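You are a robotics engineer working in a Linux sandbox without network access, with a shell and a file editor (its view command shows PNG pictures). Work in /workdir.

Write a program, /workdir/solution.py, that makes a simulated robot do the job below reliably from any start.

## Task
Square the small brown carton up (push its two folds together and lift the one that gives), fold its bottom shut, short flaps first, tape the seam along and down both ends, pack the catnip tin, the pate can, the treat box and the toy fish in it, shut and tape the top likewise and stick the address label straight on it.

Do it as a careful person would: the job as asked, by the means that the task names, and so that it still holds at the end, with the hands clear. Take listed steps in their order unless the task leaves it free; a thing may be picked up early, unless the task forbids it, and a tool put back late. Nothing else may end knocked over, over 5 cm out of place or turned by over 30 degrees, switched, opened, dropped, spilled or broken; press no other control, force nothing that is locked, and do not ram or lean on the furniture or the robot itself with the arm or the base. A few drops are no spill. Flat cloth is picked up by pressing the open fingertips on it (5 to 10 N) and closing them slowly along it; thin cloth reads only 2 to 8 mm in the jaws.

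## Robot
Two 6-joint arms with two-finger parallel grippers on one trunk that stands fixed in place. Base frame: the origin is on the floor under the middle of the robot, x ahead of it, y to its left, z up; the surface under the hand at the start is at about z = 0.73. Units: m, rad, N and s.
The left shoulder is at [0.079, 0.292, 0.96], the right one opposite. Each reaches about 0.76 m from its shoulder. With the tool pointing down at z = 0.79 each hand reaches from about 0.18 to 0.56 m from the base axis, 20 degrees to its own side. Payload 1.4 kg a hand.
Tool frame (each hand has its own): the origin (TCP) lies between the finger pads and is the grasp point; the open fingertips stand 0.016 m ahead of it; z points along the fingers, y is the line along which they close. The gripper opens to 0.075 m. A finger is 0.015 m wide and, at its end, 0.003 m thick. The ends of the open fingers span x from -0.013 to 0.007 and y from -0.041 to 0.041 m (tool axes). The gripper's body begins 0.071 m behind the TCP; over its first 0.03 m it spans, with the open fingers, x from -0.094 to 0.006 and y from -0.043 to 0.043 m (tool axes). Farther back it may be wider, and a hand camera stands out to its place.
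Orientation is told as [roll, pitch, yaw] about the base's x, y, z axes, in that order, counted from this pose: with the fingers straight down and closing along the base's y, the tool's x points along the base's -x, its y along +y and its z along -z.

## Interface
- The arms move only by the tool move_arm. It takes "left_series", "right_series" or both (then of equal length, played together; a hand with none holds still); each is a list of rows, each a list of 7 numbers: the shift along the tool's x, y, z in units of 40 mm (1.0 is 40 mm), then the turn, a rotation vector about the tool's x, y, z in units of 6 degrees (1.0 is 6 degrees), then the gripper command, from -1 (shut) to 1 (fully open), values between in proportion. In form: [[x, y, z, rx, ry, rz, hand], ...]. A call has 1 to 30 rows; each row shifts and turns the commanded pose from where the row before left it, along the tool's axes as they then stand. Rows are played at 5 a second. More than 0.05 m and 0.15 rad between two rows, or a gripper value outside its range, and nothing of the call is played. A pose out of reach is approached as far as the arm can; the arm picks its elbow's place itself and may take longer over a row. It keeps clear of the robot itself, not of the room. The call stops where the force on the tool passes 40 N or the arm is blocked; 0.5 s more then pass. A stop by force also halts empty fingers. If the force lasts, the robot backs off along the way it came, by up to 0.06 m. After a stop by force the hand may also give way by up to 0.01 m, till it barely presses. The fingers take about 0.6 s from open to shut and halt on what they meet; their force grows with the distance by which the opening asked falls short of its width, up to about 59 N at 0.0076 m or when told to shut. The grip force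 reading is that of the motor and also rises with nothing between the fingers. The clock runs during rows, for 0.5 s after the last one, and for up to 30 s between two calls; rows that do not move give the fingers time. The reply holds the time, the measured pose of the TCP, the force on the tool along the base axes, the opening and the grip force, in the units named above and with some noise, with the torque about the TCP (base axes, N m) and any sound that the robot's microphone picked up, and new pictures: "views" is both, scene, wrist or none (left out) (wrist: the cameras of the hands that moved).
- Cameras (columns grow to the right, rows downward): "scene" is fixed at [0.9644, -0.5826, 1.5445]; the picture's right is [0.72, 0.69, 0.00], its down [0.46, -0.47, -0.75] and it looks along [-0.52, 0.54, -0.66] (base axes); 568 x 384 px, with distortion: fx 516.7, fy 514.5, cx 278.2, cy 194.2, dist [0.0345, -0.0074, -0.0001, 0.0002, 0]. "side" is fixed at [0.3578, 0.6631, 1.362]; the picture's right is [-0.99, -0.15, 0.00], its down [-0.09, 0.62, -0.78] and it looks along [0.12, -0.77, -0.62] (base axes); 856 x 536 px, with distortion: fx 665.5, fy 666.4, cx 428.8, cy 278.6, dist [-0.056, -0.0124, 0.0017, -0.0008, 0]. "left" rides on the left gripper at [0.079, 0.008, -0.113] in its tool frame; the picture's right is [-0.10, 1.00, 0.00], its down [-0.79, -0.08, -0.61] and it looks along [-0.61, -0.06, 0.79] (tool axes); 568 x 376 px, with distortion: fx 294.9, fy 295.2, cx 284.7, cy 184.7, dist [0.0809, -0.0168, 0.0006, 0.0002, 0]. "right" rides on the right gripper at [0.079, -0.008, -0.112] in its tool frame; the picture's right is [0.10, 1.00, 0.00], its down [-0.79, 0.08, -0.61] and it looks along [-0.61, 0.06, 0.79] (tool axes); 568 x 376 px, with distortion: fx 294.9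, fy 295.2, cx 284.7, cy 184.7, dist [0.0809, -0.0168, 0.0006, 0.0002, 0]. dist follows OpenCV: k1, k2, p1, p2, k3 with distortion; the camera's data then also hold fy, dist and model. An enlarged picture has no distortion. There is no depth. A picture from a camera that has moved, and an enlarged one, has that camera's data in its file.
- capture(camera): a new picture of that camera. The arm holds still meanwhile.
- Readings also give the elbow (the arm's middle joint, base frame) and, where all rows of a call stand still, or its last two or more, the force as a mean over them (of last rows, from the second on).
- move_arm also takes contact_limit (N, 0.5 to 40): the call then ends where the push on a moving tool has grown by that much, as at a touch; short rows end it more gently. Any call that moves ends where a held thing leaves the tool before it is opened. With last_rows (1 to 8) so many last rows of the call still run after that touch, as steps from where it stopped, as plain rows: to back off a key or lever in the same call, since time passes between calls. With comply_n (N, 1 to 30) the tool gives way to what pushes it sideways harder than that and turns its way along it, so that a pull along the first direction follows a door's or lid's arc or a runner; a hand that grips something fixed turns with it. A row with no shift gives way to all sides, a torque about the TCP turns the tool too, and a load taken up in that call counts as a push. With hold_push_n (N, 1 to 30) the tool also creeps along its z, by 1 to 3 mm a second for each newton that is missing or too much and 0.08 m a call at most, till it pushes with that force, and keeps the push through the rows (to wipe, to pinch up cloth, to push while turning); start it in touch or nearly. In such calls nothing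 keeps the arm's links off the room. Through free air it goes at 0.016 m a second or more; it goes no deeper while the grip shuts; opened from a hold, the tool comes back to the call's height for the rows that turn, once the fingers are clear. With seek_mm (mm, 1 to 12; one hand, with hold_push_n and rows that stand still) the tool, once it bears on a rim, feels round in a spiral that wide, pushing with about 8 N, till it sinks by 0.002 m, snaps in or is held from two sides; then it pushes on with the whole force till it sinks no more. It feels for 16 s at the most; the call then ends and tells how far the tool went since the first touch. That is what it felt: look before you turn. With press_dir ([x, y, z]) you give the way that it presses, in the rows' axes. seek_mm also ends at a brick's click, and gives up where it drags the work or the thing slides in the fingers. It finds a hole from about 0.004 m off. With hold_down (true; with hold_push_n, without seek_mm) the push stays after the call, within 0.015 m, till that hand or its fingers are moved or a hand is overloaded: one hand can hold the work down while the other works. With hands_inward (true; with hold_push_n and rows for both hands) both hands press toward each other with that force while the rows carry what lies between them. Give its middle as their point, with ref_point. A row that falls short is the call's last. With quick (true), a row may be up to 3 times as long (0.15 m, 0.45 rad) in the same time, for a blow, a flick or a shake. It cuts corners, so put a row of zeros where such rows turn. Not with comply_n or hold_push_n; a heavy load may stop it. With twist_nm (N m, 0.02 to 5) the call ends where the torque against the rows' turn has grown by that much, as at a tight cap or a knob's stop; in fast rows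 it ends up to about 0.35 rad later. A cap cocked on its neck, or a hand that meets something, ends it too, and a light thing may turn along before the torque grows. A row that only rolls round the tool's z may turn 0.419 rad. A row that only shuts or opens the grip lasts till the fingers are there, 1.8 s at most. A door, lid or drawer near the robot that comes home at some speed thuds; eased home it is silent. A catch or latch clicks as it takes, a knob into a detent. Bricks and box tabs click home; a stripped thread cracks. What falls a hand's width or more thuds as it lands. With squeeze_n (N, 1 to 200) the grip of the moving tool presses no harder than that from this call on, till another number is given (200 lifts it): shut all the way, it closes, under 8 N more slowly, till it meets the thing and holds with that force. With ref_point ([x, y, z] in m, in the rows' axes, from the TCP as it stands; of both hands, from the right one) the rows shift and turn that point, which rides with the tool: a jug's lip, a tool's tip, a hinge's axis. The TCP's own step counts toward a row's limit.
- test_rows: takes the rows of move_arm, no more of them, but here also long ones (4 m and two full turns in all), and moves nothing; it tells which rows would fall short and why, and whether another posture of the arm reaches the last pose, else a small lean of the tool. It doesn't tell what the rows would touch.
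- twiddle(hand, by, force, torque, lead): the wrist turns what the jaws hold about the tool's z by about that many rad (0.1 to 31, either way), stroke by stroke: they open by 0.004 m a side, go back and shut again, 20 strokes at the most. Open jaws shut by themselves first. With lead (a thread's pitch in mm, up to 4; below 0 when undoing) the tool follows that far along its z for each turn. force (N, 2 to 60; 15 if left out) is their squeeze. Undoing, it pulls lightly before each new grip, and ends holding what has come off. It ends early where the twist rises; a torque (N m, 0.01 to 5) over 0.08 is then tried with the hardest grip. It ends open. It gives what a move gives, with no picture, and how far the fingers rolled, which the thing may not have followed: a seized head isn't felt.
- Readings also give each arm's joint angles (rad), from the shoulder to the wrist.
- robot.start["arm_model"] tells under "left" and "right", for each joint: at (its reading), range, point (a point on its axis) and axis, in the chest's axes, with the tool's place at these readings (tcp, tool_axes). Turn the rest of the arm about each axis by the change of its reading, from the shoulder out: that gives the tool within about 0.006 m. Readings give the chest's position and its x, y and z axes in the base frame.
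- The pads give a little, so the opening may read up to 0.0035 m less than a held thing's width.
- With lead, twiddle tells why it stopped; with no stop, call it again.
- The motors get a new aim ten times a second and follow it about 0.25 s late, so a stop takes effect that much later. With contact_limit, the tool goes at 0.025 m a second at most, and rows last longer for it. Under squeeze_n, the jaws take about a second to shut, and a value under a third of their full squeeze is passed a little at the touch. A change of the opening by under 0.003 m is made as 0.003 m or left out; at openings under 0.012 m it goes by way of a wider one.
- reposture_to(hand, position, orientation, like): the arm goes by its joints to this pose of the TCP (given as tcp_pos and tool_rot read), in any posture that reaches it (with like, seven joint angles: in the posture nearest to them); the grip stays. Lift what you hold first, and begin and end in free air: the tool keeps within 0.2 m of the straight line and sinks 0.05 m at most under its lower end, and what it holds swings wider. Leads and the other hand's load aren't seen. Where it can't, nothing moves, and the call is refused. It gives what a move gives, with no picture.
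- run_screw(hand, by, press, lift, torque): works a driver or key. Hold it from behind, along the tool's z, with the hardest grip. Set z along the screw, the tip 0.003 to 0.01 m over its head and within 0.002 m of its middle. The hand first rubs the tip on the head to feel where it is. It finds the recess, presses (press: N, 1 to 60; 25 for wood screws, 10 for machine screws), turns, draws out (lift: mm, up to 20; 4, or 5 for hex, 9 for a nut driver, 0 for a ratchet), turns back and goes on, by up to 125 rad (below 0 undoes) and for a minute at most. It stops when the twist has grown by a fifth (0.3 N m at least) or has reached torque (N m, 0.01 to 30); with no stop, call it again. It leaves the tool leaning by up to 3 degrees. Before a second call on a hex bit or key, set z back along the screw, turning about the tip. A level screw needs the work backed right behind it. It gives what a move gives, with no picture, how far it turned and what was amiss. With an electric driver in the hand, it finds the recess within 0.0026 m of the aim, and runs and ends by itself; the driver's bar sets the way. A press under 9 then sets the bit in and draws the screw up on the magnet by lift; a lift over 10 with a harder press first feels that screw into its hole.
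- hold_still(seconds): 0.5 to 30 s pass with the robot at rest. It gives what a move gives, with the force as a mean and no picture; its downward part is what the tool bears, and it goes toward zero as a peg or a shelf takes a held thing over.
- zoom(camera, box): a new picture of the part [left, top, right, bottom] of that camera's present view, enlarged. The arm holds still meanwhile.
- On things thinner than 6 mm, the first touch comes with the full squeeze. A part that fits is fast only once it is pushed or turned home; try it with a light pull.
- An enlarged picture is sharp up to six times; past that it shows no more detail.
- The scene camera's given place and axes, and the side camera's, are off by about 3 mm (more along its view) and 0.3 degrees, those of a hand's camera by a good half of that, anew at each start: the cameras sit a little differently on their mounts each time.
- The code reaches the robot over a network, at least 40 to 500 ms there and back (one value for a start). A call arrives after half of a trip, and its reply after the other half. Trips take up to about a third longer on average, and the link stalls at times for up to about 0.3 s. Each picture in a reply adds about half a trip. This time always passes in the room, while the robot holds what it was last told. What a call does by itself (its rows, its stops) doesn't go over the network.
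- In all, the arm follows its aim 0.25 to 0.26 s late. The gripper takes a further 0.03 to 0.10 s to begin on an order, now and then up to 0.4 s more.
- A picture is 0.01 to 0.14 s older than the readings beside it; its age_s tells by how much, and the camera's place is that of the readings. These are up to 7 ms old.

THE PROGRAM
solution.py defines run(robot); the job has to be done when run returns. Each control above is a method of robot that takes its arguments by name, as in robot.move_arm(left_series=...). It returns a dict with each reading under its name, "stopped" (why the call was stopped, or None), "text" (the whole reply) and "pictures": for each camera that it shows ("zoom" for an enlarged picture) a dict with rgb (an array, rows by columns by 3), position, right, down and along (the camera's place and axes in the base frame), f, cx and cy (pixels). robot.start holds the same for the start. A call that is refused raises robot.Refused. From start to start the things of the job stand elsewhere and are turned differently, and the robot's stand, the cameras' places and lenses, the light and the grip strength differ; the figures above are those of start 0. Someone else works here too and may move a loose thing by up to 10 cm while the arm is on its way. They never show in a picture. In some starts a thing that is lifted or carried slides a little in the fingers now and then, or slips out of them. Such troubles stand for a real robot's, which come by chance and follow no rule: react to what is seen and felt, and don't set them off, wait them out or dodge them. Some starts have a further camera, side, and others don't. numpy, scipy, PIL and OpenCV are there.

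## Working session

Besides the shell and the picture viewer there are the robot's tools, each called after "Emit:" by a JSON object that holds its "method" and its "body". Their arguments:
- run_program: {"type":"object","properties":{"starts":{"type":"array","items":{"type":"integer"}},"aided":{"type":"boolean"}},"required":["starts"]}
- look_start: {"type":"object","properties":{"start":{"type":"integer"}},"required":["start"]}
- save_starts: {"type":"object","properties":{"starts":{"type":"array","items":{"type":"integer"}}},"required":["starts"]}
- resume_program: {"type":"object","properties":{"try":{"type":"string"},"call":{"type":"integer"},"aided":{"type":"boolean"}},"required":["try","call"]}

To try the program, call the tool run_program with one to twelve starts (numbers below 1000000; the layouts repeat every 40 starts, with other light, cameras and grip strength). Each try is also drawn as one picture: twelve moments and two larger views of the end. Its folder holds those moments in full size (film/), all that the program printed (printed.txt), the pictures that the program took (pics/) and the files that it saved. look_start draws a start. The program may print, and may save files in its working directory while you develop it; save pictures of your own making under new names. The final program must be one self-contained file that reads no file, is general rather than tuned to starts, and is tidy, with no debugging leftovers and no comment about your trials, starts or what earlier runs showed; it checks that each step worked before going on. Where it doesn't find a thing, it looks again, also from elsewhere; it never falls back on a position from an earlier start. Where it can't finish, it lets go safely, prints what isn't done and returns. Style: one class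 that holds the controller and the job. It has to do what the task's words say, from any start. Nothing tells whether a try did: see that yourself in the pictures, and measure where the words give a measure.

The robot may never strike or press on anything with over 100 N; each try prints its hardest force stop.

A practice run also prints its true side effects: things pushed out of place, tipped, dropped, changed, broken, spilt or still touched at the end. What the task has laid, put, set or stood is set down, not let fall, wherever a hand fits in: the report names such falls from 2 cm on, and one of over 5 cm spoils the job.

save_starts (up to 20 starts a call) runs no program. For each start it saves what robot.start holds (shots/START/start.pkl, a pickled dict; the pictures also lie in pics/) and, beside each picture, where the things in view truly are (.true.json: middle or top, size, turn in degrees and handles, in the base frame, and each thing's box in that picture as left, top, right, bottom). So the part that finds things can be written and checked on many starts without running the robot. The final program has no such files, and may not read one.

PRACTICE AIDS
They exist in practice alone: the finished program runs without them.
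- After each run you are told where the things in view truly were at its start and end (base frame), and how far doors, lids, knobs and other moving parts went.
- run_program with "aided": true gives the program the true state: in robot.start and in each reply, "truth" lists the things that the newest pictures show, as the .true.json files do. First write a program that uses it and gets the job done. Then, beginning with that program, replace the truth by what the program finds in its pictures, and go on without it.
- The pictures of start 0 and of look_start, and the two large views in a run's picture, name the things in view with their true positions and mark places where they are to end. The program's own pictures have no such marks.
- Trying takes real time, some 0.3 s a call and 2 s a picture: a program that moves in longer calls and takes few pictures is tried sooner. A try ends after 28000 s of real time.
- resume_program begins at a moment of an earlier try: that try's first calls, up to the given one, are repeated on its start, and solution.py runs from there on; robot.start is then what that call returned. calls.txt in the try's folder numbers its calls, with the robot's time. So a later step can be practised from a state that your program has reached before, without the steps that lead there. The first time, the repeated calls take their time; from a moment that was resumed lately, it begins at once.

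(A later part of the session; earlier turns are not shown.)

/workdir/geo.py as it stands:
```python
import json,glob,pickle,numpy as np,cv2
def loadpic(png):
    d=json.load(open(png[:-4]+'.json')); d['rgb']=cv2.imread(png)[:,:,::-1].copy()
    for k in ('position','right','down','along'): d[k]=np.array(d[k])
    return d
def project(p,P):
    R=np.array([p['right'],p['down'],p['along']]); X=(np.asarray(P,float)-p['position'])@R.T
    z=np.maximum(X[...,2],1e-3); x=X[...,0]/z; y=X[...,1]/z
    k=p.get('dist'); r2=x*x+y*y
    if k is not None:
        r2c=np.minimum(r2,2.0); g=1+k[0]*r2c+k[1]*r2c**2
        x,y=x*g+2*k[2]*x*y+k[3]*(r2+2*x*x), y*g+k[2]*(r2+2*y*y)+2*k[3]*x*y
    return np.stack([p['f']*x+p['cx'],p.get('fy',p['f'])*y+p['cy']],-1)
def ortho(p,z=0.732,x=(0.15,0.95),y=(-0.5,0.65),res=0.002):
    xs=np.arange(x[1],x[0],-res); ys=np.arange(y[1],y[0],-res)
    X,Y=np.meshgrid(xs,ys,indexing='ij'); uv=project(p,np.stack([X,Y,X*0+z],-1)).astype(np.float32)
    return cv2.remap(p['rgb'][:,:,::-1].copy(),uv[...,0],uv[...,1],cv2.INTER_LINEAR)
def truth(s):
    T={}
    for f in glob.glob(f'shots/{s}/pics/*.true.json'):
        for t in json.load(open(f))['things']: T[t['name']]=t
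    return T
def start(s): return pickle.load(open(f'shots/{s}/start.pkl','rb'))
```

```bash
cd /workdir && ls && wc -l src/*.py dev/*.py
```

```text
build.py
dev
geo.py
grid.py
kin.py
last.sh
lib.py
mock.py
mont.py
pics
runs
shots
solution.py
src
start0
tab.py
   32 src/00_head.py
  141 src/10_geometry.py
  102 src/20_pictures.py
  197 src/50_control.py
   19 dev/a1.py
   18 dev/a2.py
   24 dev/a3.py
   26 dev/a4.py
   32 dev/a5.py
   29 dev/a6.py
   24 dev/a7.py
   11 dev/a8.py
   43 dev/design.py
   59 dev/devlib.py
   37 dev/e1.py
   47 dev/e1b.py
   38 dev/e2.py
  879 total
```

```bash
cd /workdir && cat src/00_head.py src/10_geometry.py src/20_pictures.py
```

```text
"""Erect, tape, pack, close and label a small carton with two soft arms.

All places are in a frame fixed to the grid of the cutting mat; it is square to the base frame and
within a few millimetres of it. The grid also calibrates the arms and the cameras.
"""
import cv2
import numpy as np
from scipy.optimize import least_squares, nnls
from scipy.spatial.transform import Rotation

LEFT, RIGHT = HANDS = ("left", "right")
SIGN = {LEFT: 1.0, RIGHT: -1.0}
X, Y, Z = np.eye(3)
DOWN = np.diag([-1.0, 1.0, -1.0])

# Arm. The joints are azimuth, shoulder, elbow, wrist pitch, wrist yaw and roll.
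UPPER_ARM, FOREARM, FOREARM_BEND, WRIST = 0.264, 0.25224, 0.24017, 0.074
WRIST_TO_TCP = np.array([0.0439, 0.0, 0.1663])
JOINT_LOW = np.array([-2.5, -1.53, 0.30, -1.53, -1.53, -2.05])
JOINT_HIGH = np.array([2.5, 2.05, 3.05, 1.53, 1.53, 2.05])
STIFFNESS = np.array([80.0, 80.0, 80.0, 20.0, 20.0, 20.0])
FRICTION = np.array([0.0058, 0.005, 0.0025, 0.0095, 0.012, 0.011])  # rad of lag with no load
FRICTION_PER_NM = np.array([0.002, 0.0019, 0.0023, 0.006, 0.005, 0.005])
SAG = np.array([0.0, -0.0006, 0.0, -0.003, -0.0045, 0.0])
BACKLASH = np.array([0.0031, 0.0015, 0.0012, 0.0013, 0.0008, 0.0012])
FLEX = np.array([0.0, 0.0007, 0.0006, 0.008, 0.01, 0.01])
TWIST_LIMIT = 0.15  # the readings follow the arm's base error only up to this change of a joint
TIP, FULL_OPENING = 0.016, 0.075

# Bench.
MAT, GRID = 0.732, 0.05
WORK_CENTRE = np.array([0.45, 0.0, 0.85])


class Trouble(Exception):
    """A step of the job could not be done."""


# ---------------------------------------------------------------- geometry

def vec(*values):
    return np.array(values, float)


def unit(v):
    return np.asarray(v, float) / np.linalg.norm(v)


def heading(angle):
    return vec(np.cos(angle), np.sin(angle), 0)


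def wrap(angle, period=2 * np.pi):
    return (angle + period / 2) % period - period / 2


def rot(v):
    return cv2.Rodrigues(np.asarray(v, float))[0]


def rotvec(R):
    return Rotation.from_matrix(R).as_rotvec()


def pose(p=(0, 0, 0), R=np.eye(3)):
    T = np.eye(4)
    T[:3, :3], T[:3, 3] = R, p
    return T


def inverse(T):
    return pose(-T[:3, :3].T @ T[:3, 3], T[:3, :3].T)


def apply(T, points):
    return np.asarray(points, float) @ T[:3, :3].T + T[:3, 3]


def shifted(T, by):
    return pose(T[:3, 3] + by, T[:3, :3])


def blend(A, B, t):
    turn = rotvec(A[:3, :3].T @ B[:3, :3])
    return pose(A[:3, 3] + t * (B - A)[:3, 3], A[:3, :3] @ rot(t * turn))


def apart(A, B):
    """Distance and angle between two poses."""
    cosine = (np.trace(A[:3, :3].T @ B[:3, :3]) - 1) / 2
    return np.linalg.norm((A - B)[:3, 3]), np.arccos(np.clip(cosine, -1, 1))


def tool(tip, along, closing):
    """Tool pose with the fingertips at `tip`, the fingers `along` and the jaws `closing`."""
    z = unit(along)
    x = unit(np.cross(closing, z))
    return pose(tip - TIP * z, np.stack([x, np.cross(z, x), z], 1))


# ---------------------------------------------------------------- kinematics

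def chain(hand, q):
    """Tool pose, and a point on each joint's axis with that axis."""
    out, across = heading(q[0]), heading(q[0] + np.pi / 2)

    def link(angle):
        return out * np.sin(angle) + Z * np.cos(angle)

    base = vec(0.06, 0.3 * SIGN[hand], 0.96)
    shoulder = base + 0.02 * out
    elbow = shoulder + UPPER_ARM * link(q[1])
    wrist = elbow + FOREARM * link(q[1] + q[2] - FOREARM_BEND)
    ahead, hinge = link(q[1:4].sum()), link(q[1:4].sum() - np.pi / 2)
    centre = wrist + WRIST * ahead
    z = ahead * np.cos(q[4]) + across * np.sin(q[4])
    side = across * np.cos(q[4]) - ahead * np.sin(q[4])
    c, s = np.cos(q[5]), np.sin(q[5])
    R = np.stack([side * s - hinge * c, side * c + hinge * s, z], 1)
    return (pose(centre + R @ WRIST_TO_TCP, R),
            np.array([base, shoulder, elbow, wrist, centre, centre]),
            np.array([Z, across, across, across, hinge, z]))


def joints_for(hand, T):
    """Joint angles for a tool pose; they lie outside their ranges where it is out of reach."""
    R = T[:3, :3]
    centre = T[:3, 3] - R @ WRIST_TO_TCP - vec(0.06, 0.3 * SIGN[hand], 0.96)
    azimuth = np.arctan2(centre[1], centre[0])
    out, across = heading(azimuth), heading(azimuth + np.pi / 2)
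    pitch = np.arctan2(R[:, 2] @ out, R[2, 2]) % (2 * np.pi)
    hinge = Z * np.sin(pitch) - out * np.cos(pitch)
    r, h = centre @ out - 0.02 - WRIST * np.sin(pitch), centre[2] - WRIST * np.cos(pitch)
    c = (r * r + h * h - UPPER_ARM ** 2 - FOREARM ** 2) / (2 * UPPER_ARM * FOREARM)
    bend = np.arccos(max(c, -1)) if c < 1 else -np.sqrt(2 * (c - 1))
    shoulder = np.arctan2(r, h) - np.arctan2(FOREARM * np.sin(bend), UPPER_ARM + FOREARM * np.cos(bend))
    elbow = bend + FOREARM_BEND
    return vec(azimuth, shoulder, elbow, pitch - shoulder - elbow,
               np.arcsin(np.clip(R[:, 2] @ across, -1, 1)), np.arctan2(R[:, 1] @ hinge, -R[:, 0] @ hinge))


def joint_margin(q):
    return np.min(np.minimum(q - JOINT_LOW, JOINT_HIGH - q))


def jacobian(hand, q, point=(0, 0, 0)):
    """Motion of a point of the tool, and the tool's turn, for each joint."""
    T, points, axes = chain(hand, q)
    return np.vstack([np.cross(axes, apply(T, point) - points).T, axes.T])


def own_weight(hand, q):
    """Torque of the arm's own weight on each joint."""
    _, p, axes = chain(hand, q)
    centres = np.array([p[0], (p[1] + p[2]) / 2, (p[2] + p[3]) / 2, (p[3] + p[4]) / 2 + 0.03 * axes[4],
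                        p[4], p[4] + 0.08 * axes[5]])
    weights = 9.81 * np.triu(np.tile([0, 1.3, 0.95, 0.45, 0.4, 0.65], (6, 1)))
    moments = weights @ centres - weights.sum(1)[:, None] * p
    return axes[:, 1] * moments[:, 0] - axes[:, 0] * moments[:, 1]


def base_error(hand, q, twist):
    """The shift and turn of the whole arm that its readings leave out in this posture."""
    speed = np.r_[twist[:3] + np.cross(twist[3:], chain(hand, q)[0][:3, 3] - WORK_CENTRE), twist[3:]]
    J = jacobian(hand, q)
    change = abs(J.T @ np.linalg.solve(J @ J.T + 1e-6 * np.eye(6), speed)).max()
    part = twist * TWIST_LIMIT / max(change, TWIST_LIMIT)
    return pose(WORK_CENTRE + part[:3], rot(part[3:])) @ pose(-WORK_CENTRE)


def read_pose(reply, hand):
    turn = Rotation.from_euler("xyz", reply[hand + "_tool_rot"]).as_matrix()
    return pose(reply[hand + "_tcp_pos"], turn @ DOWN)


# ---------------------------------------------------------------- pictures

def stated_pose(picture):
    axes = np.stack([picture["right"], picture["down"], picture["along"]], 1)
    return pose(picture["position"], Rotation.from_matrix(axes).as_matrix())


def rays(picture, pixels):
    """Rays through pixels, in the camera's axes."""
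    lens = np.array([[picture["f"], 0, picture["cx"]], [0, picture.get("fy", picture["f"]), picture["cy"]],
                     [0, 0, 1]])
    xy = cv2.undistortPoints(np.asarray(pixels, float).reshape(-1, 1, 2), lens,
                             np.asarray(picture.get("dist", np.zeros(5)), float)).reshape(-1, 2)
    return np.c_[xy, np.ones(len(xy))]


def project(picture, points):
    """Pixels of points; those behind or far beside the camera fall outside the picture."""
    p = apply(inverse(picture["pose"]), points)
    depth = np.maximum(p[..., 2], 1e-4)
    x, y = p[..., 0] / depth, p[..., 1] / depth
    k1, k2, p1, p2 = picture.get("dist", np.zeros(5))[:4]
    x, y = np.clip(x, -4, 4), np.clip(y, -4, 4)
    r2 = np.minimum(x * x + y * y, 2.0)
    gain = 1 + k1 * r2 + k2 * r2 * r2
    u = x * gain + 2 * p1 * x * y + p2 * (r2 + 2 * x * x)
    v = y * gain + 2 * p2 * x * y + p1 * (r2 + 2 * y * y)
    return np.stack([picture["f"] * u + picture["cx"], picture.get("fy", picture["f"]) * v + picture["cy"]], -1)


def mat_mask(rgb):
    hue, sat, val = cv2.split(cv2.cvtColor(cv2.GaussianBlur(rgb, (0, 0), 1.2), cv2.COLOR_RGB2HSV))
    return ((hue > 52) & (hue < 90) & (sat > 30) & (sat < 190) & (val > 25)).astype(np.uint8)


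def grid_ridges(picture):
    """Rays to points on the mat's lines, and the normal of the plane through each bit of line."""
    mask = cv2.morphologyEx(mat_mask(picture["rgb"]), cv2.MORPH_CLOSE, np.ones((3, 3)))
    mask = cv2.erode(mask, np.ones((9, 9)), borderValue=0) > 0
    if mask.sum() < 500:
        return None
    grey = cv2.GaussianBlur(np.log(picture["rgb"].astype(np.float32).sum(2) + 20), (0, 0), 1.3)
    gx, gy = (cv2.Sobel(grey, cv2.CV_32F, *order) / 8 for order in ((1, 0), (0, 1)))
    xx, yy, xy = (cv2.Sobel(grey, cv2.CV_32F, *order) / 4 for order in ((2, 0), (0, 2), (1, 1)))
    a, b, c = (cv2.GaussianBlur(term * mask, (0, 0), 3.5)
               for term in (xx * xx + xy * xy, xy * (xx + yy), yy * yy + xy * xy))
    angle = np.arctan2(2 * b, a - c) / 2
    nx, ny = np.cos(angle), np.sin(angle)
    curve = xx * nx * nx + 2 * xy * nx * ny + yy * ny * ny
    step = -(gx * nx + gy * ny) / np.minimum(curve, -1e-6)
    noise = np.median(np.abs(xx + yy - curve)[mask])
    on = mask & (curve < -max(4 * noise, 0.002)) & (abs(step) < 0.55) & (np.hypot(2 * b, a - c) > (a + c) / 2)
    if on.sum() < 150:
        return None
    pixels = np.argwhere(on)[:, ::-1] + np.c_[nx[on], ny[on]] * step[on][:, None]
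    to_points = rays(picture, pixels)
    normals = np.cross(to_points, rays(picture, pixels + np.c_[-ny[on], nx[on]]))
    return to_points, normals / np.linalg.norm(normals, axis=1)[:, None]


def pose_on_grid(picture, guess, pivot):
    """Camera pose that puts the mat's lines on multiples of GRID, and its information matrix.

    The guess may be turned some degrees about `pivot`; the nearest grid cell is taken.
    """
    ridges = grid_ridges(picture)
    if ridges is None:
        return None
    to_points, normals = ridges
    R, each = guess[:3, :3], np.arange(len(normals))
    for scale in (0.15, 0.1, 0.07, 0.05, 0.04, 0.03, 0.03):
        n = normals @ R.T
        runs = np.argmin(abs(n[:, :2]), 1)
        error, slope = n[each, runs], np.cross(n, np.eye(3)[runs])
        weight = (abs(n[each, 1 - runs]) > 0.3) / (1 + (error / scale) ** 2) ** 2
        R = rot(np.linalg.solve(slope.T @ (slope * weight[:, None]) + np.eye(3) / 2, -slope.T @ (weight * error))) @ R
    steep = -(to_points @ R.T)[:, 2] / np.linalg.norm(to_points, axis=1)
    keep = (abs(error) < 0.12) & (steep > 0.35)
    to_points, axis, steep, each = to_points[keep], 1 - runs[keep], steep[keep], np.arange(keep.sum())
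    if min((axis == 0).sum(), (axis == 1).sum()) < 50:
        return None
    eye = pivot + R @ guess[:3, :3].T @ (guess[:3, 3] - pivot)
    d = to_points @ R.T
    heights = eye[2] - MAT + np.arange(-0.03, 0.03, 0.001)
    waves = np.exp(2j * np.pi / GRID * (eye[axis] - heights[:, None] * d[each, axis] / d[:, 2])) * steep ** 2
    phases = np.array([waves[:, axis == a].sum(1) for a in (0, 1)])
    best = np.argmax(abs(phases).sum(0))
    eye = np.r_[eye[:2] - np.angle(phases[:, best]) * GRID / (2 * np.pi), MAT + heights[best]]
    for scale in (6, 4, 3, 2, 1.5, 1, 0.7, 0.7, 0.7):
        d, height = to_points @ R.T, eye[2] - MAT
        aside = np.round((eye[axis] - height * d[each, axis] / d[:, 2]) / GRID) * GRID - eye[axis]
        n = (np.eye(3)[axis] * height + np.outer(aside, Z)) / np.hypot(height, aside)[:, None]
        gain = picture["f"] / np.linalg.norm((n @ R)[:, :2], axis=1)
        error = (n * d).sum(1) * gain
        slope = np.c_[np.cross(d, n), -n * d[:, 2:] / height] * gain[:, None]
        weight = 1 / (1 + (error / scale) ** 2) ** 2
        information = slope.T @ (slope * weight[:, None]) + np.eye(6)
        step = np.linalg.solve(information, -slope.T @ (weight * error))
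        R, eye = rot(step[:3]) @ R, eye + step[3:]
    return (pose(eye, R), information) if np.mean(abs(error) < 1) > 0.75 else None
```

```bash
cd /workdir && cat src/50_control.py dev/devlib.py build.py mock.py
```

```text
class Packer:
    """The controller of both arms and the job that they do."""

    def __init__(self, robot):
        self.robot = robot
        self.reply = robot.start
        self.command = {h: read_pose(self.reply, h) for h in HANDS}
        self.goal = {h: joints_for(h, self.command[h]) for h in HANDS}
        self.opening = {h: FULL_OPENING for h in HANDS}
        self.drift = {h: np.zeros(6) for h in HANDS}  # the way each joint last moved, -1 to 1
        self.trim = {h: np.zeros(6) for h in HANDS}
        self.load = {h: None for h in HANDS}  # weight held and its place in the tool's frame
        self.push = {h: np.zeros(3) for h in HANDS}
        self.offsets = {h: np.zeros(6) for h in HANDS}
        self.shift = {h: np.zeros(3) for h in HANDS}
        self.mount = {h: inverse(self.command[h]) @ stated_pose(self.reply["pictures"][h]) for h in HANDS}

    # ------------------------------------------------------------ where the hands are

    def joints(self, hand):
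        return joints_for(hand, read_pose(self.reply, hand))

    def play(self, hand, q):
        """How far the links stand from the motors through flex and backlash."""
        return FLEX * own_weight(hand, q) - BACKLASH * self.drift[hand]

    def pose_at(self, hand, q):
        return shifted(chain(hand, q + self.offsets[hand] + FLEX * own_weight(hand, q))[0], self.shift[hand])

    def here(self, hand):
        """Where the tool truly is."""
        return self.pose_at(hand, self.joints(hand) - BACKLASH * self.drift[hand])

    def aim(self, hand):
        """Where the tool was last sent."""
        return self.pose_at(hand, self.goal[hand])

    def solve(self, hand, T):
        q = joints_for(hand, shifted(T, -self.shift[hand])) - self.offsets[hand]
        return q - FLEX * own_weight(hand, q)

    def margin(self, hand, *poses):
        return min(joint_margin(joints_for(hand, shifted(T, -self.shift[hand])) - self.offsets[hand]) for T in poses)

    # ------------------------------------------------------------ moving

    def order(self, hand, q):
        """The pose to command so that the soft joints come to rest at q."""
        self.drift[hand] = np.clip(self.drift[hand] + (q - self.goal[hand]) / 0.004, -1, 1)
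        self.goal[hand] = q
        T, points, axes = chain(hand, q)
        torque = joint_torques(points, axes, apply(T, TIP * Z), self.push[hand])
        if self.load[hand]:
            weight, centre = self.load[hand]
            torque = torque + joint_torques(points, axes, apply(T, centre), weight * Z)
        lead = (0.85 * FRICTION + BACKLASH) * self.drift[hand] + self.trim[hand] + torque / STIFFNESS
        return chain(hand, np.clip(q + lead, JOINT_LOW, JOINT_HIGH))[0]

    def send(self, tracks, openings=None, **options):
        """Play joint tracks of equal length, one entry a row."""
        rows = {h: [] for h in tracks}
        for i in range(len(next(iter(tracks.values())))):
            orders = {h: self.order(h, track[i]) for h, track in tracks.items()}
            parts = 1 + int(max(max(np.divide(apart(self.command[h], T), (0.048, 0.145))) for h, T in orders.items()))
            for hand, T in orders.items():
                if openings and hand in openings:
                    self.opening[hand] = openings[hand][i]
                begin = self.command[hand]
                for part in range(1, parts + 1):
                    reached = blend(begin, T, part / parts)
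                    step = inverse(self.command[hand]) @ reached
                    grip = np.clip(2 * self.opening[hand] / FULL_OPENING - 1, -1, 1)
                    rows[hand].append(np.r_[step[:3, 3] / 0.04, rotvec(step[:3, :3]) / np.radians(6), grip].tolist())
                    self.command[hand] = reached
        for first in range(0, len(next(iter(rows.values()))), 30):
            series = {h + "_series": r[first:first + 30] for h, r in rows.items()}
            self.reply = self.robot.move_arm(**series, **options)
            if self.reply["stopped"]:
                self.take_up(tracks)
                return False
        return True

    def take_up(self, hands):
        """Go on from where a stopped call has left the hands."""
        print("A move was stopped:", self.reply["stopped"])
        for hand in hands:
            self.command[hand] = read_pose(self.reply, hand)
            self.goal[hand] = self.joints(hand)
            self.drift[hand], self.trim[hand] = np.zeros(6), np.zeros(6)

    def move(self, speed=0.12, **paths):
        """Take each named hand in straight lines through a pose or a list of poses, in step."""
        paths = {h: [self.aim(h)] + (p if isinstance(p, list) else [p]) for h, p in paths.items()}
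        tracks = {h: [] for h in paths}
        for leg in range(len(next(iter(paths.values()))) - 1):
            length = max(max(np.multiply(apart(p[leg], p[leg + 1]), (1, 0.25))) for p in paths.values())
            count = max(1, int(np.ceil(length / (0.2 * speed) - 0.01)))
            for hand, p in paths.items():
                tracks[hand] += [self.solve(hand, blend(p[leg], p[leg + 1], (i + 1) / count)) for i in range(count)]
        return self.send(tracks)

    def swing(self, **targets):
        """Take each named hand to a pose by the straight way of its joints."""
        ends = {h: self.solve(h, T) for h, T in targets.items()}
        count = 2 + int(max(np.max(abs(q - self.goal[h])) for h, q in ends.items()) / 0.1)
        for hand in ends:
            self.trim[hand] = np.zeros(6)
        return self.send({h: np.linspace(self.goal[h], q, count + 1)[1:] for h, q in ends.items()})

    def settle(self, *hands, within=0.0015, tries=4):
        """Work off what friction has left between the hands and their aims."""
        for _ in range(tries):
            late = [h for h in hands if max(np.multiply(apart(self.here(h), self.aim(h)), (1, 0.12))) > within]
            if not late:
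                return
            for hand in late:
                error = self.goal[hand] - self.joints(hand) + BACKLASH * self.drift[hand]
                onward = error * self.drift[hand] > 0
                back = ~onward & (abs(error) > 0.003)
                self.drift[hand] = np.where(back | onward, np.sign(error), self.drift[hand])
                self.trim[hand] = self.trim[hand] + np.clip(np.where(onward | back, error, 0), -0.05, 0.05)
            self.send({h: [self.goal[h]] for h in late})

    def grip(self, squeeze=200, **openings):
        """Set the jaws of each named hand and give them time."""
        self.opening.update(openings)
        self.send({h: [self.goal[h]] * 2 for h in openings}, squeeze_n=squeeze)

    # ------------------------------------------------------------ looking and calibrating

    def look(self, hand):
        """A picture of a hand's camera with its true pose."""
        self.reply = self.robot.move_arm(views="wrist", **{
            hand + "_series": [[0] * 6 + [2 * self.opening[hand] / FULL_OPENING - 1]]})
        return dict(self.reply["pictures"][hand], pose=self.here(hand) @ self.mount[hand], camera=hand)

    def viewpoint(self, hand, eye, target):
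        """An easy tool pose that has the camera at `eye` and `target` in view beyond the fingers."""
        sight = unit(np.subtract(target, eye))
        poses = []
        for angle in np.arange(0, 2 * np.pi, 0.15):
            R = rot(angle * sight) @ tool(Z, sight, np.cross(sight, X + Z))[:3, :3] @ rot(0.35 * Y)
            poses.append(pose(eye - R @ self.mount[hand][:3, 3], R))
        return max(poses, key=lambda T: min(self.margin(hand, T), 0.25)
                   - 0.02 * np.linalg.norm(self.solve(hand, T) - self.goal[hand]))

    def calibrate(self):
        """Look over the bench from several postures and fit each arm's errors to the mat's grid."""
        postures = [((0.33, 0.20, 1.03), -0.35, 0.0, -0.3), ((0.40, 0.26, 1.02), -0.4, 0.2, -1.6),
                    ((0.47, 0.16, 1.02), -0.5, -0.55, -1.5), ((0.42, 0.17, 0.92), 0.25, -0.3, -0.4),
                    ((0.36, 0.13, 0.96), -0.1, -0.5, 1.2), ((0.46, 0.20, 1.00), -0.3, 0.3, 1.4),
                    ((0.52, 0.20, 0.98), -0.85, 0.0, 0.4), ((0.38, 0.24, 0.97), 0.05, 0.1, -0.2)]
        self.opening = {h: 0.0 for h in HANDS}
        sights, pictures = [], []
        for (x, y, z), pitch, roll, yaw in postures:
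            self.swing(**{h: pose((x, 0.03 + SIGN[h] * y, z),
                                  rot(pitch * Y) @ rot(SIGN[h] * roll * X) @ rot(SIGN[h] * yaw * Z) @ DOWN)
                          for h in HANDS})
            for hand in HANDS:
                picture, q = self.look(hand), self.joints(hand)
                pictures.append((picture, q - BACKLASH * self.drift[hand]))
                found = pose_on_grid(picture, picture["pose"], self.here(hand)[:3, 3])
                if found:
                    sights.append((hand, q + self.play(hand, q), *found))
        if min(sum(s[0] == h for s in sights) for h in HANDS) < 3:
            raise Trouble("the mat's grid is not seen well enough to calibrate the arms")
        self.fit_arms(sights)
        return [dict(p, pose=self.pose_at(p["camera"], q) @ self.mount[p["camera"]]) for p, q in pictures]

    def fit_arms(self, sights):
        """Joint offsets, base shift and camera mount of each arm from camera poses on the grid."""
        slips = [(camera @ inverse(self.mount[h]) - chain(h, q)[0])[:2, 3] for h, q, camera, _ in sights]
        common = np.angle(np.exp(2j * np.pi / GRID * np.array(slips)).sum(0)) * GRID / (2 * np.pi)
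        spread = np.r_[0.01, 0.015, 0.015, 0.07, 0.07, 0.07, [0.03] * 3, [0.0017] * 3, [0.003] * 3]
        floor = np.diag([0.0025] * 3 + [0.0006] * 3) ** 2
        for hand in HANDS:
            own = [(q, camera, np.linalg.inv(np.linalg.cholesky(np.linalg.inv(information) + floor)))
                   for h, q, camera, information in sights if h == hand]

            def misfit(x, parts):
                mount, rows = pose(x[9:12]) @ self.mount[hand] @ pose(R=rot(x[12:])), []
                for q, camera, weight in own:
                    model = shifted(chain(hand, q + x[:6])[0], x[6:9] + np.r_[common, 0]) @ mount
                    turn, slip = rotvec(camera[:3, :3] @ model[:3, :3].T), (camera - model)[:3, 3]
                    rows.append(weight @ np.r_[turn, wrap(slip[:2], GRID), slip[2]] if parts == 6 else turn / 0.005)
                return np.r_[np.ravel(rows), x / spread]

            x = least_squares(misfit, np.zeros(15), args=(3,), loss="soft_l1", x_scale=spread).x
            x[6:9] = np.mean([(chain(hand, q)[0] - chain(hand, q + x[:6])[0])[:3, 3] for q, _, _ in own], 0)
            for loss in ("soft_l1", "cauchy"):
                x = least_squares(misfit, x, args=(6,), loss=loss, f_scale=2, x_scale=spread).x
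            self.note("calibration", hand, len(own), x * 1000, common * 1000, np.abs(misfit(x, 6)[:-15]).reshape(-1, 6).max(1))  #dev
            self.offsets[hand], self.shift[hand] = x[:6], x[6:9] + np.r_[common, 0]
            self.mount[hand] = pose(x[9:12]) @ self.mount[hand] @ pose(R=rot(x[12:]))
        self.common = common  #dev


import pickle, base64, zlib, traceback
np.set_printoptions(precision=3, suppress=True, linewidth=220)
class Tap:
    """Counts calls, logs them, keeps the newest truth."""
    def __init__(s, robot): s.r=robot; s.start=robot.start; s.Refused=robot.Refused; s.n=0; s.truth={}; s.log=[]; s.owner=None; s.t=0
    def __getattr__(s, name):
        def f(**k):
            r=getattr(s.r,name)(**k); s.n+=1; s.t=r.get('time',s.t)
            if r.get('pictures'):
                for t in r.get('truth') or []: s.truth[t['name']]=dict(t,call=s.n)
            o=s.owner
            if 'time' in r: s.log.append(dict(n=s.n,r={a:b for a,b in r.items() if a not in('pictures','truth')},cmd=dict(o.command),goal=dict(o.goal),drift=dict(o.drift),moved=[h for h in HANDS if h+'_series' in k]))
            odd=[l for l in r.get('text','').split('\n') if not l.startswith(('time','left_','right_','chest','left joints allow','right joints allow')) and 'of its own' not in l and l.strip()]
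            if odd and name!='capture': o.note('TEXT',' | '.join(odd)[:400])
            return r
        return f
class Dev(Packer):
    def __init__(s, robot):
        s.out=open('notes.txt','w'); tap=Tap(robot); tap.owner=s
        if STATE:
            s.__dict__.update(pickle.loads(zlib.decompress(base64.b64decode(STATE)))); s.robot=tap; tap.n=s.calls
        else: Packer.__init__(s,tap)
    def note(s,*a):
        print('[%d %.0fs]'%(s.robot.n,s.robot.t),*[round(float(x),4) if isinstance(x,float) else x for x in a],file=s.out,flush=True)
    def mark(s,name):
        s.reply=s.robot.hold_still(seconds=0.5); s.calls=s.robot.n
        d={k:v for k,v in s.__dict__.items() if k not in('robot','out')}
        pickle.dump(d,open('ck_%s.pkl'%name,'wb')); s.note('MARK',name)
    def w(s,*p): return vec(*p)+vec(*(np.round((s.common+[.005,0])/.05)*.05-[.005,0]),0)
    def snap(s,name,at=None,size=0.5,cams=('scene','side')):
        for c in cams:
            if at is None: p=s.robot.capture(camera=c)['pictures'][c]
            else:
                if not hasattr(s,'fixed'): s.fixed={}
                if c not in s.fixed:
                    p=s.robot.capture(camera=c)['pictures'][c]; s.fixed[c]=dict(p,pose=stated_pose(p),rgb=None,shape=p['rgb'].shape)
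                p=s.fixed[c]; u,v=project(p,vec(*at)); H,W=p['shape'][:2]; r=min(W/2,p['f']*size/2/np.linalg.norm(p['pose'][:3,3]-at))
                u=np.clip(u,r,W-r); v=np.clip(v,r*H/W,H-r*H/W)
                p=s.robot.zoom(camera=c,box=[int(u-r),int(v-r*H/W),int(u+r),int(v+r*H/W)])['pictures']['zoom']
            cv2.imwrite('s%04d_%s_%s.jpg'%(s.robot.n,name,c),p['rgb'][:,:,::-1])
        s.tell(name,len(cams))
    def tell(s,name,back=2):
        T={k:t for k,t in s.robot.truth.items() if t['call']>s.robot.n-back}; o=[]
        for k,t in sorted(T.items()):
            k=k.replace('small brown carton','').strip()
            if 'now' in t: o.append('%s=%.0f'%(''.join(x[0] for x in k.split()[:2]),t['now']))
            elif k in getattr(s,'watch',('','red tape gun')) or k not in('','red tape gun','inside','catnip tin','pate can','treat box','toy fish','address label','label feeder'): o.append('%s%s y%s t%s'%(k,t.get('centre'),t.get('yaw'),t.get('tilt')))
        s.note('SNAP',name,' '.join(o))
    def keep(s,name,p): pickle.dump(p,open('p_%s.pkl'%name,'wb')); return p
    def err(s,name,*hands):
        for h in hands:
            A,B=s.here(h),s.aim(h); s.note(name,h,'tip',apply(A,TIP*Z),'err mm',((apply(A,TIP*Z)-apply(B,TIP*Z))*1000).round(1),'deg',np.degrees(rotvec(A[:3,:3]@B[:3,:3].T)).round(1),'F',s.reply[h+'_contact_force'],'open',s.reply[h+'_opening'])
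def run(robot):
    s=Dev(robot)
    try: experiment(s)
    except Exception: s.note(traceback.format_exc()); print(traceback.format_exc()[-600:])
    pickle.dump(s.robot.log,open('log.pkl','wb'))
"""build.py [experiment.py [checkpoint.pkl]]: no argument builds the final program."""
import sys,glob,base64,zlib,pickle
src=''.join(open(f).read() for f in sorted(glob.glob('/workdir/src/*.py')))
if len(sys.argv)==1:
    src=''.join(l for l in src.splitlines(True) if not l.rstrip().endswith('#dev'))
else:
    st=''
    if len(sys.argv)>2:
        b=open(sys.argv[2],'rb').read(); st=base64.b64encode(zlib.compress(b)).decode(); print('resume at call',pickle.loads(b)['calls'])
    src+=open('/workdir/dev/devlib.py').read()+open(sys.argv[1]).read()+'\nSTATE=%r\n'%st
open('/workdir/solution.py','w').write(src); compile(src,'solution.py','exec')
"""Kinematic stand-in for smoke tests: python3 mock.py [start]"""
import sys,os,runpy,copy
from kin import *
import geo
class Mock:
    class Refused(Exception): pass
    def __init__(s,n):
        s.start=geo.start(n); s.truth=list(geo.truth(n).values()); s.start['truth']=s.truth
        s.T={h:read_pose(s.start,h) for h in SIDES}; s.g={h:1 for h in SIDES}; s.t=0; s.n=0
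    def reply(s,pics=()):
        s.n+=1
        r={'stopped':None,'text':'','time':s.t,'truth':s.truth,'pictures':{c:dict(s.start['pictures'][c if c!='zoom' else 'scene']) for c in pics}}
        for h in SIDES:
            T=s.T[h]; q=ik(h,T); g=SIGN[h]
            r.update({h+'_tcp_pos':T[:3,3].tolist(),h+'_tool_rot':Rotation.from_matrix(T[:3,:3]@DOWN).as_euler('xyz').tolist(),h+'_contact_force':[0,0,0],h+'_torque':[0,0,0],h+'_opening':(s.g[h]+1)*.0375,h+'_grasp_force':0,h+'_joint angles':[-g*q[0],q[1],0,q[2],q[3],np.pi/2+g*q[4],-g*q[5]]})
        return r
    def move_arm(s,left_series=None,right_series=None,views=None,**k):
        if left_series and right_series: assert len(left_series)==len(right_series)
        for h,S in zip(SIDES,(left_series,right_series)):
            if S is None: continue
            assert 1<=len(S)<=30; worst=9
            for r in S:
                r=np.array(r); m=3 if k.get('quick') else 1
                assert np.linalg.norm(r[:3])*.04<=.05*m and np.linalg.norm(r[3:6])*np.radians(6)<=.15*m and abs(r[6])<=1,r
                s.T[h]=s.T[h]@pose(r[:3]*.04,rot(r[3:6]*np.radians(6))); s.g[h]=r[6]
                q=ik(h,s.T[h])
                if margin(q)<worst: worst,wq,wp=margin(q),q,s.T[h][:3,3]
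            if worst<0: print('  mock: call',s.n+1,h,'out of range',wq.round(2),wp.round(3))
        s.t+=len(left_series or right_series)*.2+.7
        return s.reply([h for h,S in zip(SIDES,(left_series,right_series)) if S and views in('wrist','both')]+(['scene'] if views in('scene','both') else []))
    def reposture_to(s,hand,position,orientation,**k): s.T[hand]=pose(position,Rotation.from_euler("xyz",orientation).as_matrix()@DOWN); return s.reply()
    def hold_still(s,seconds): s.t+=seconds; return s.reply()
    def capture(s,camera): return {'pictures':s.reply([camera])['pictures'],'truth':s.truth}
    def zoom(s,camera,box): return {'pictures':s.reply(['zoom'])['pictures'],'truth':s.truth}
if __name__=='__main__':
    m=Mock(int(sys.argv[1]) if len(sys.argv)>1 else 0); os.makedirs('/tmp/mock',exist_ok=True); os.chdir('/tmp/mock')
    G=runpy.run_path('/workdir/solution.py'); G.get('Packer',Mock).fit_arms=lambda s,x: setattr(s,'common',np.zeros(2)); G['run'](m); print('mock ok',m.n,'calls',round(m.t),'s')
```

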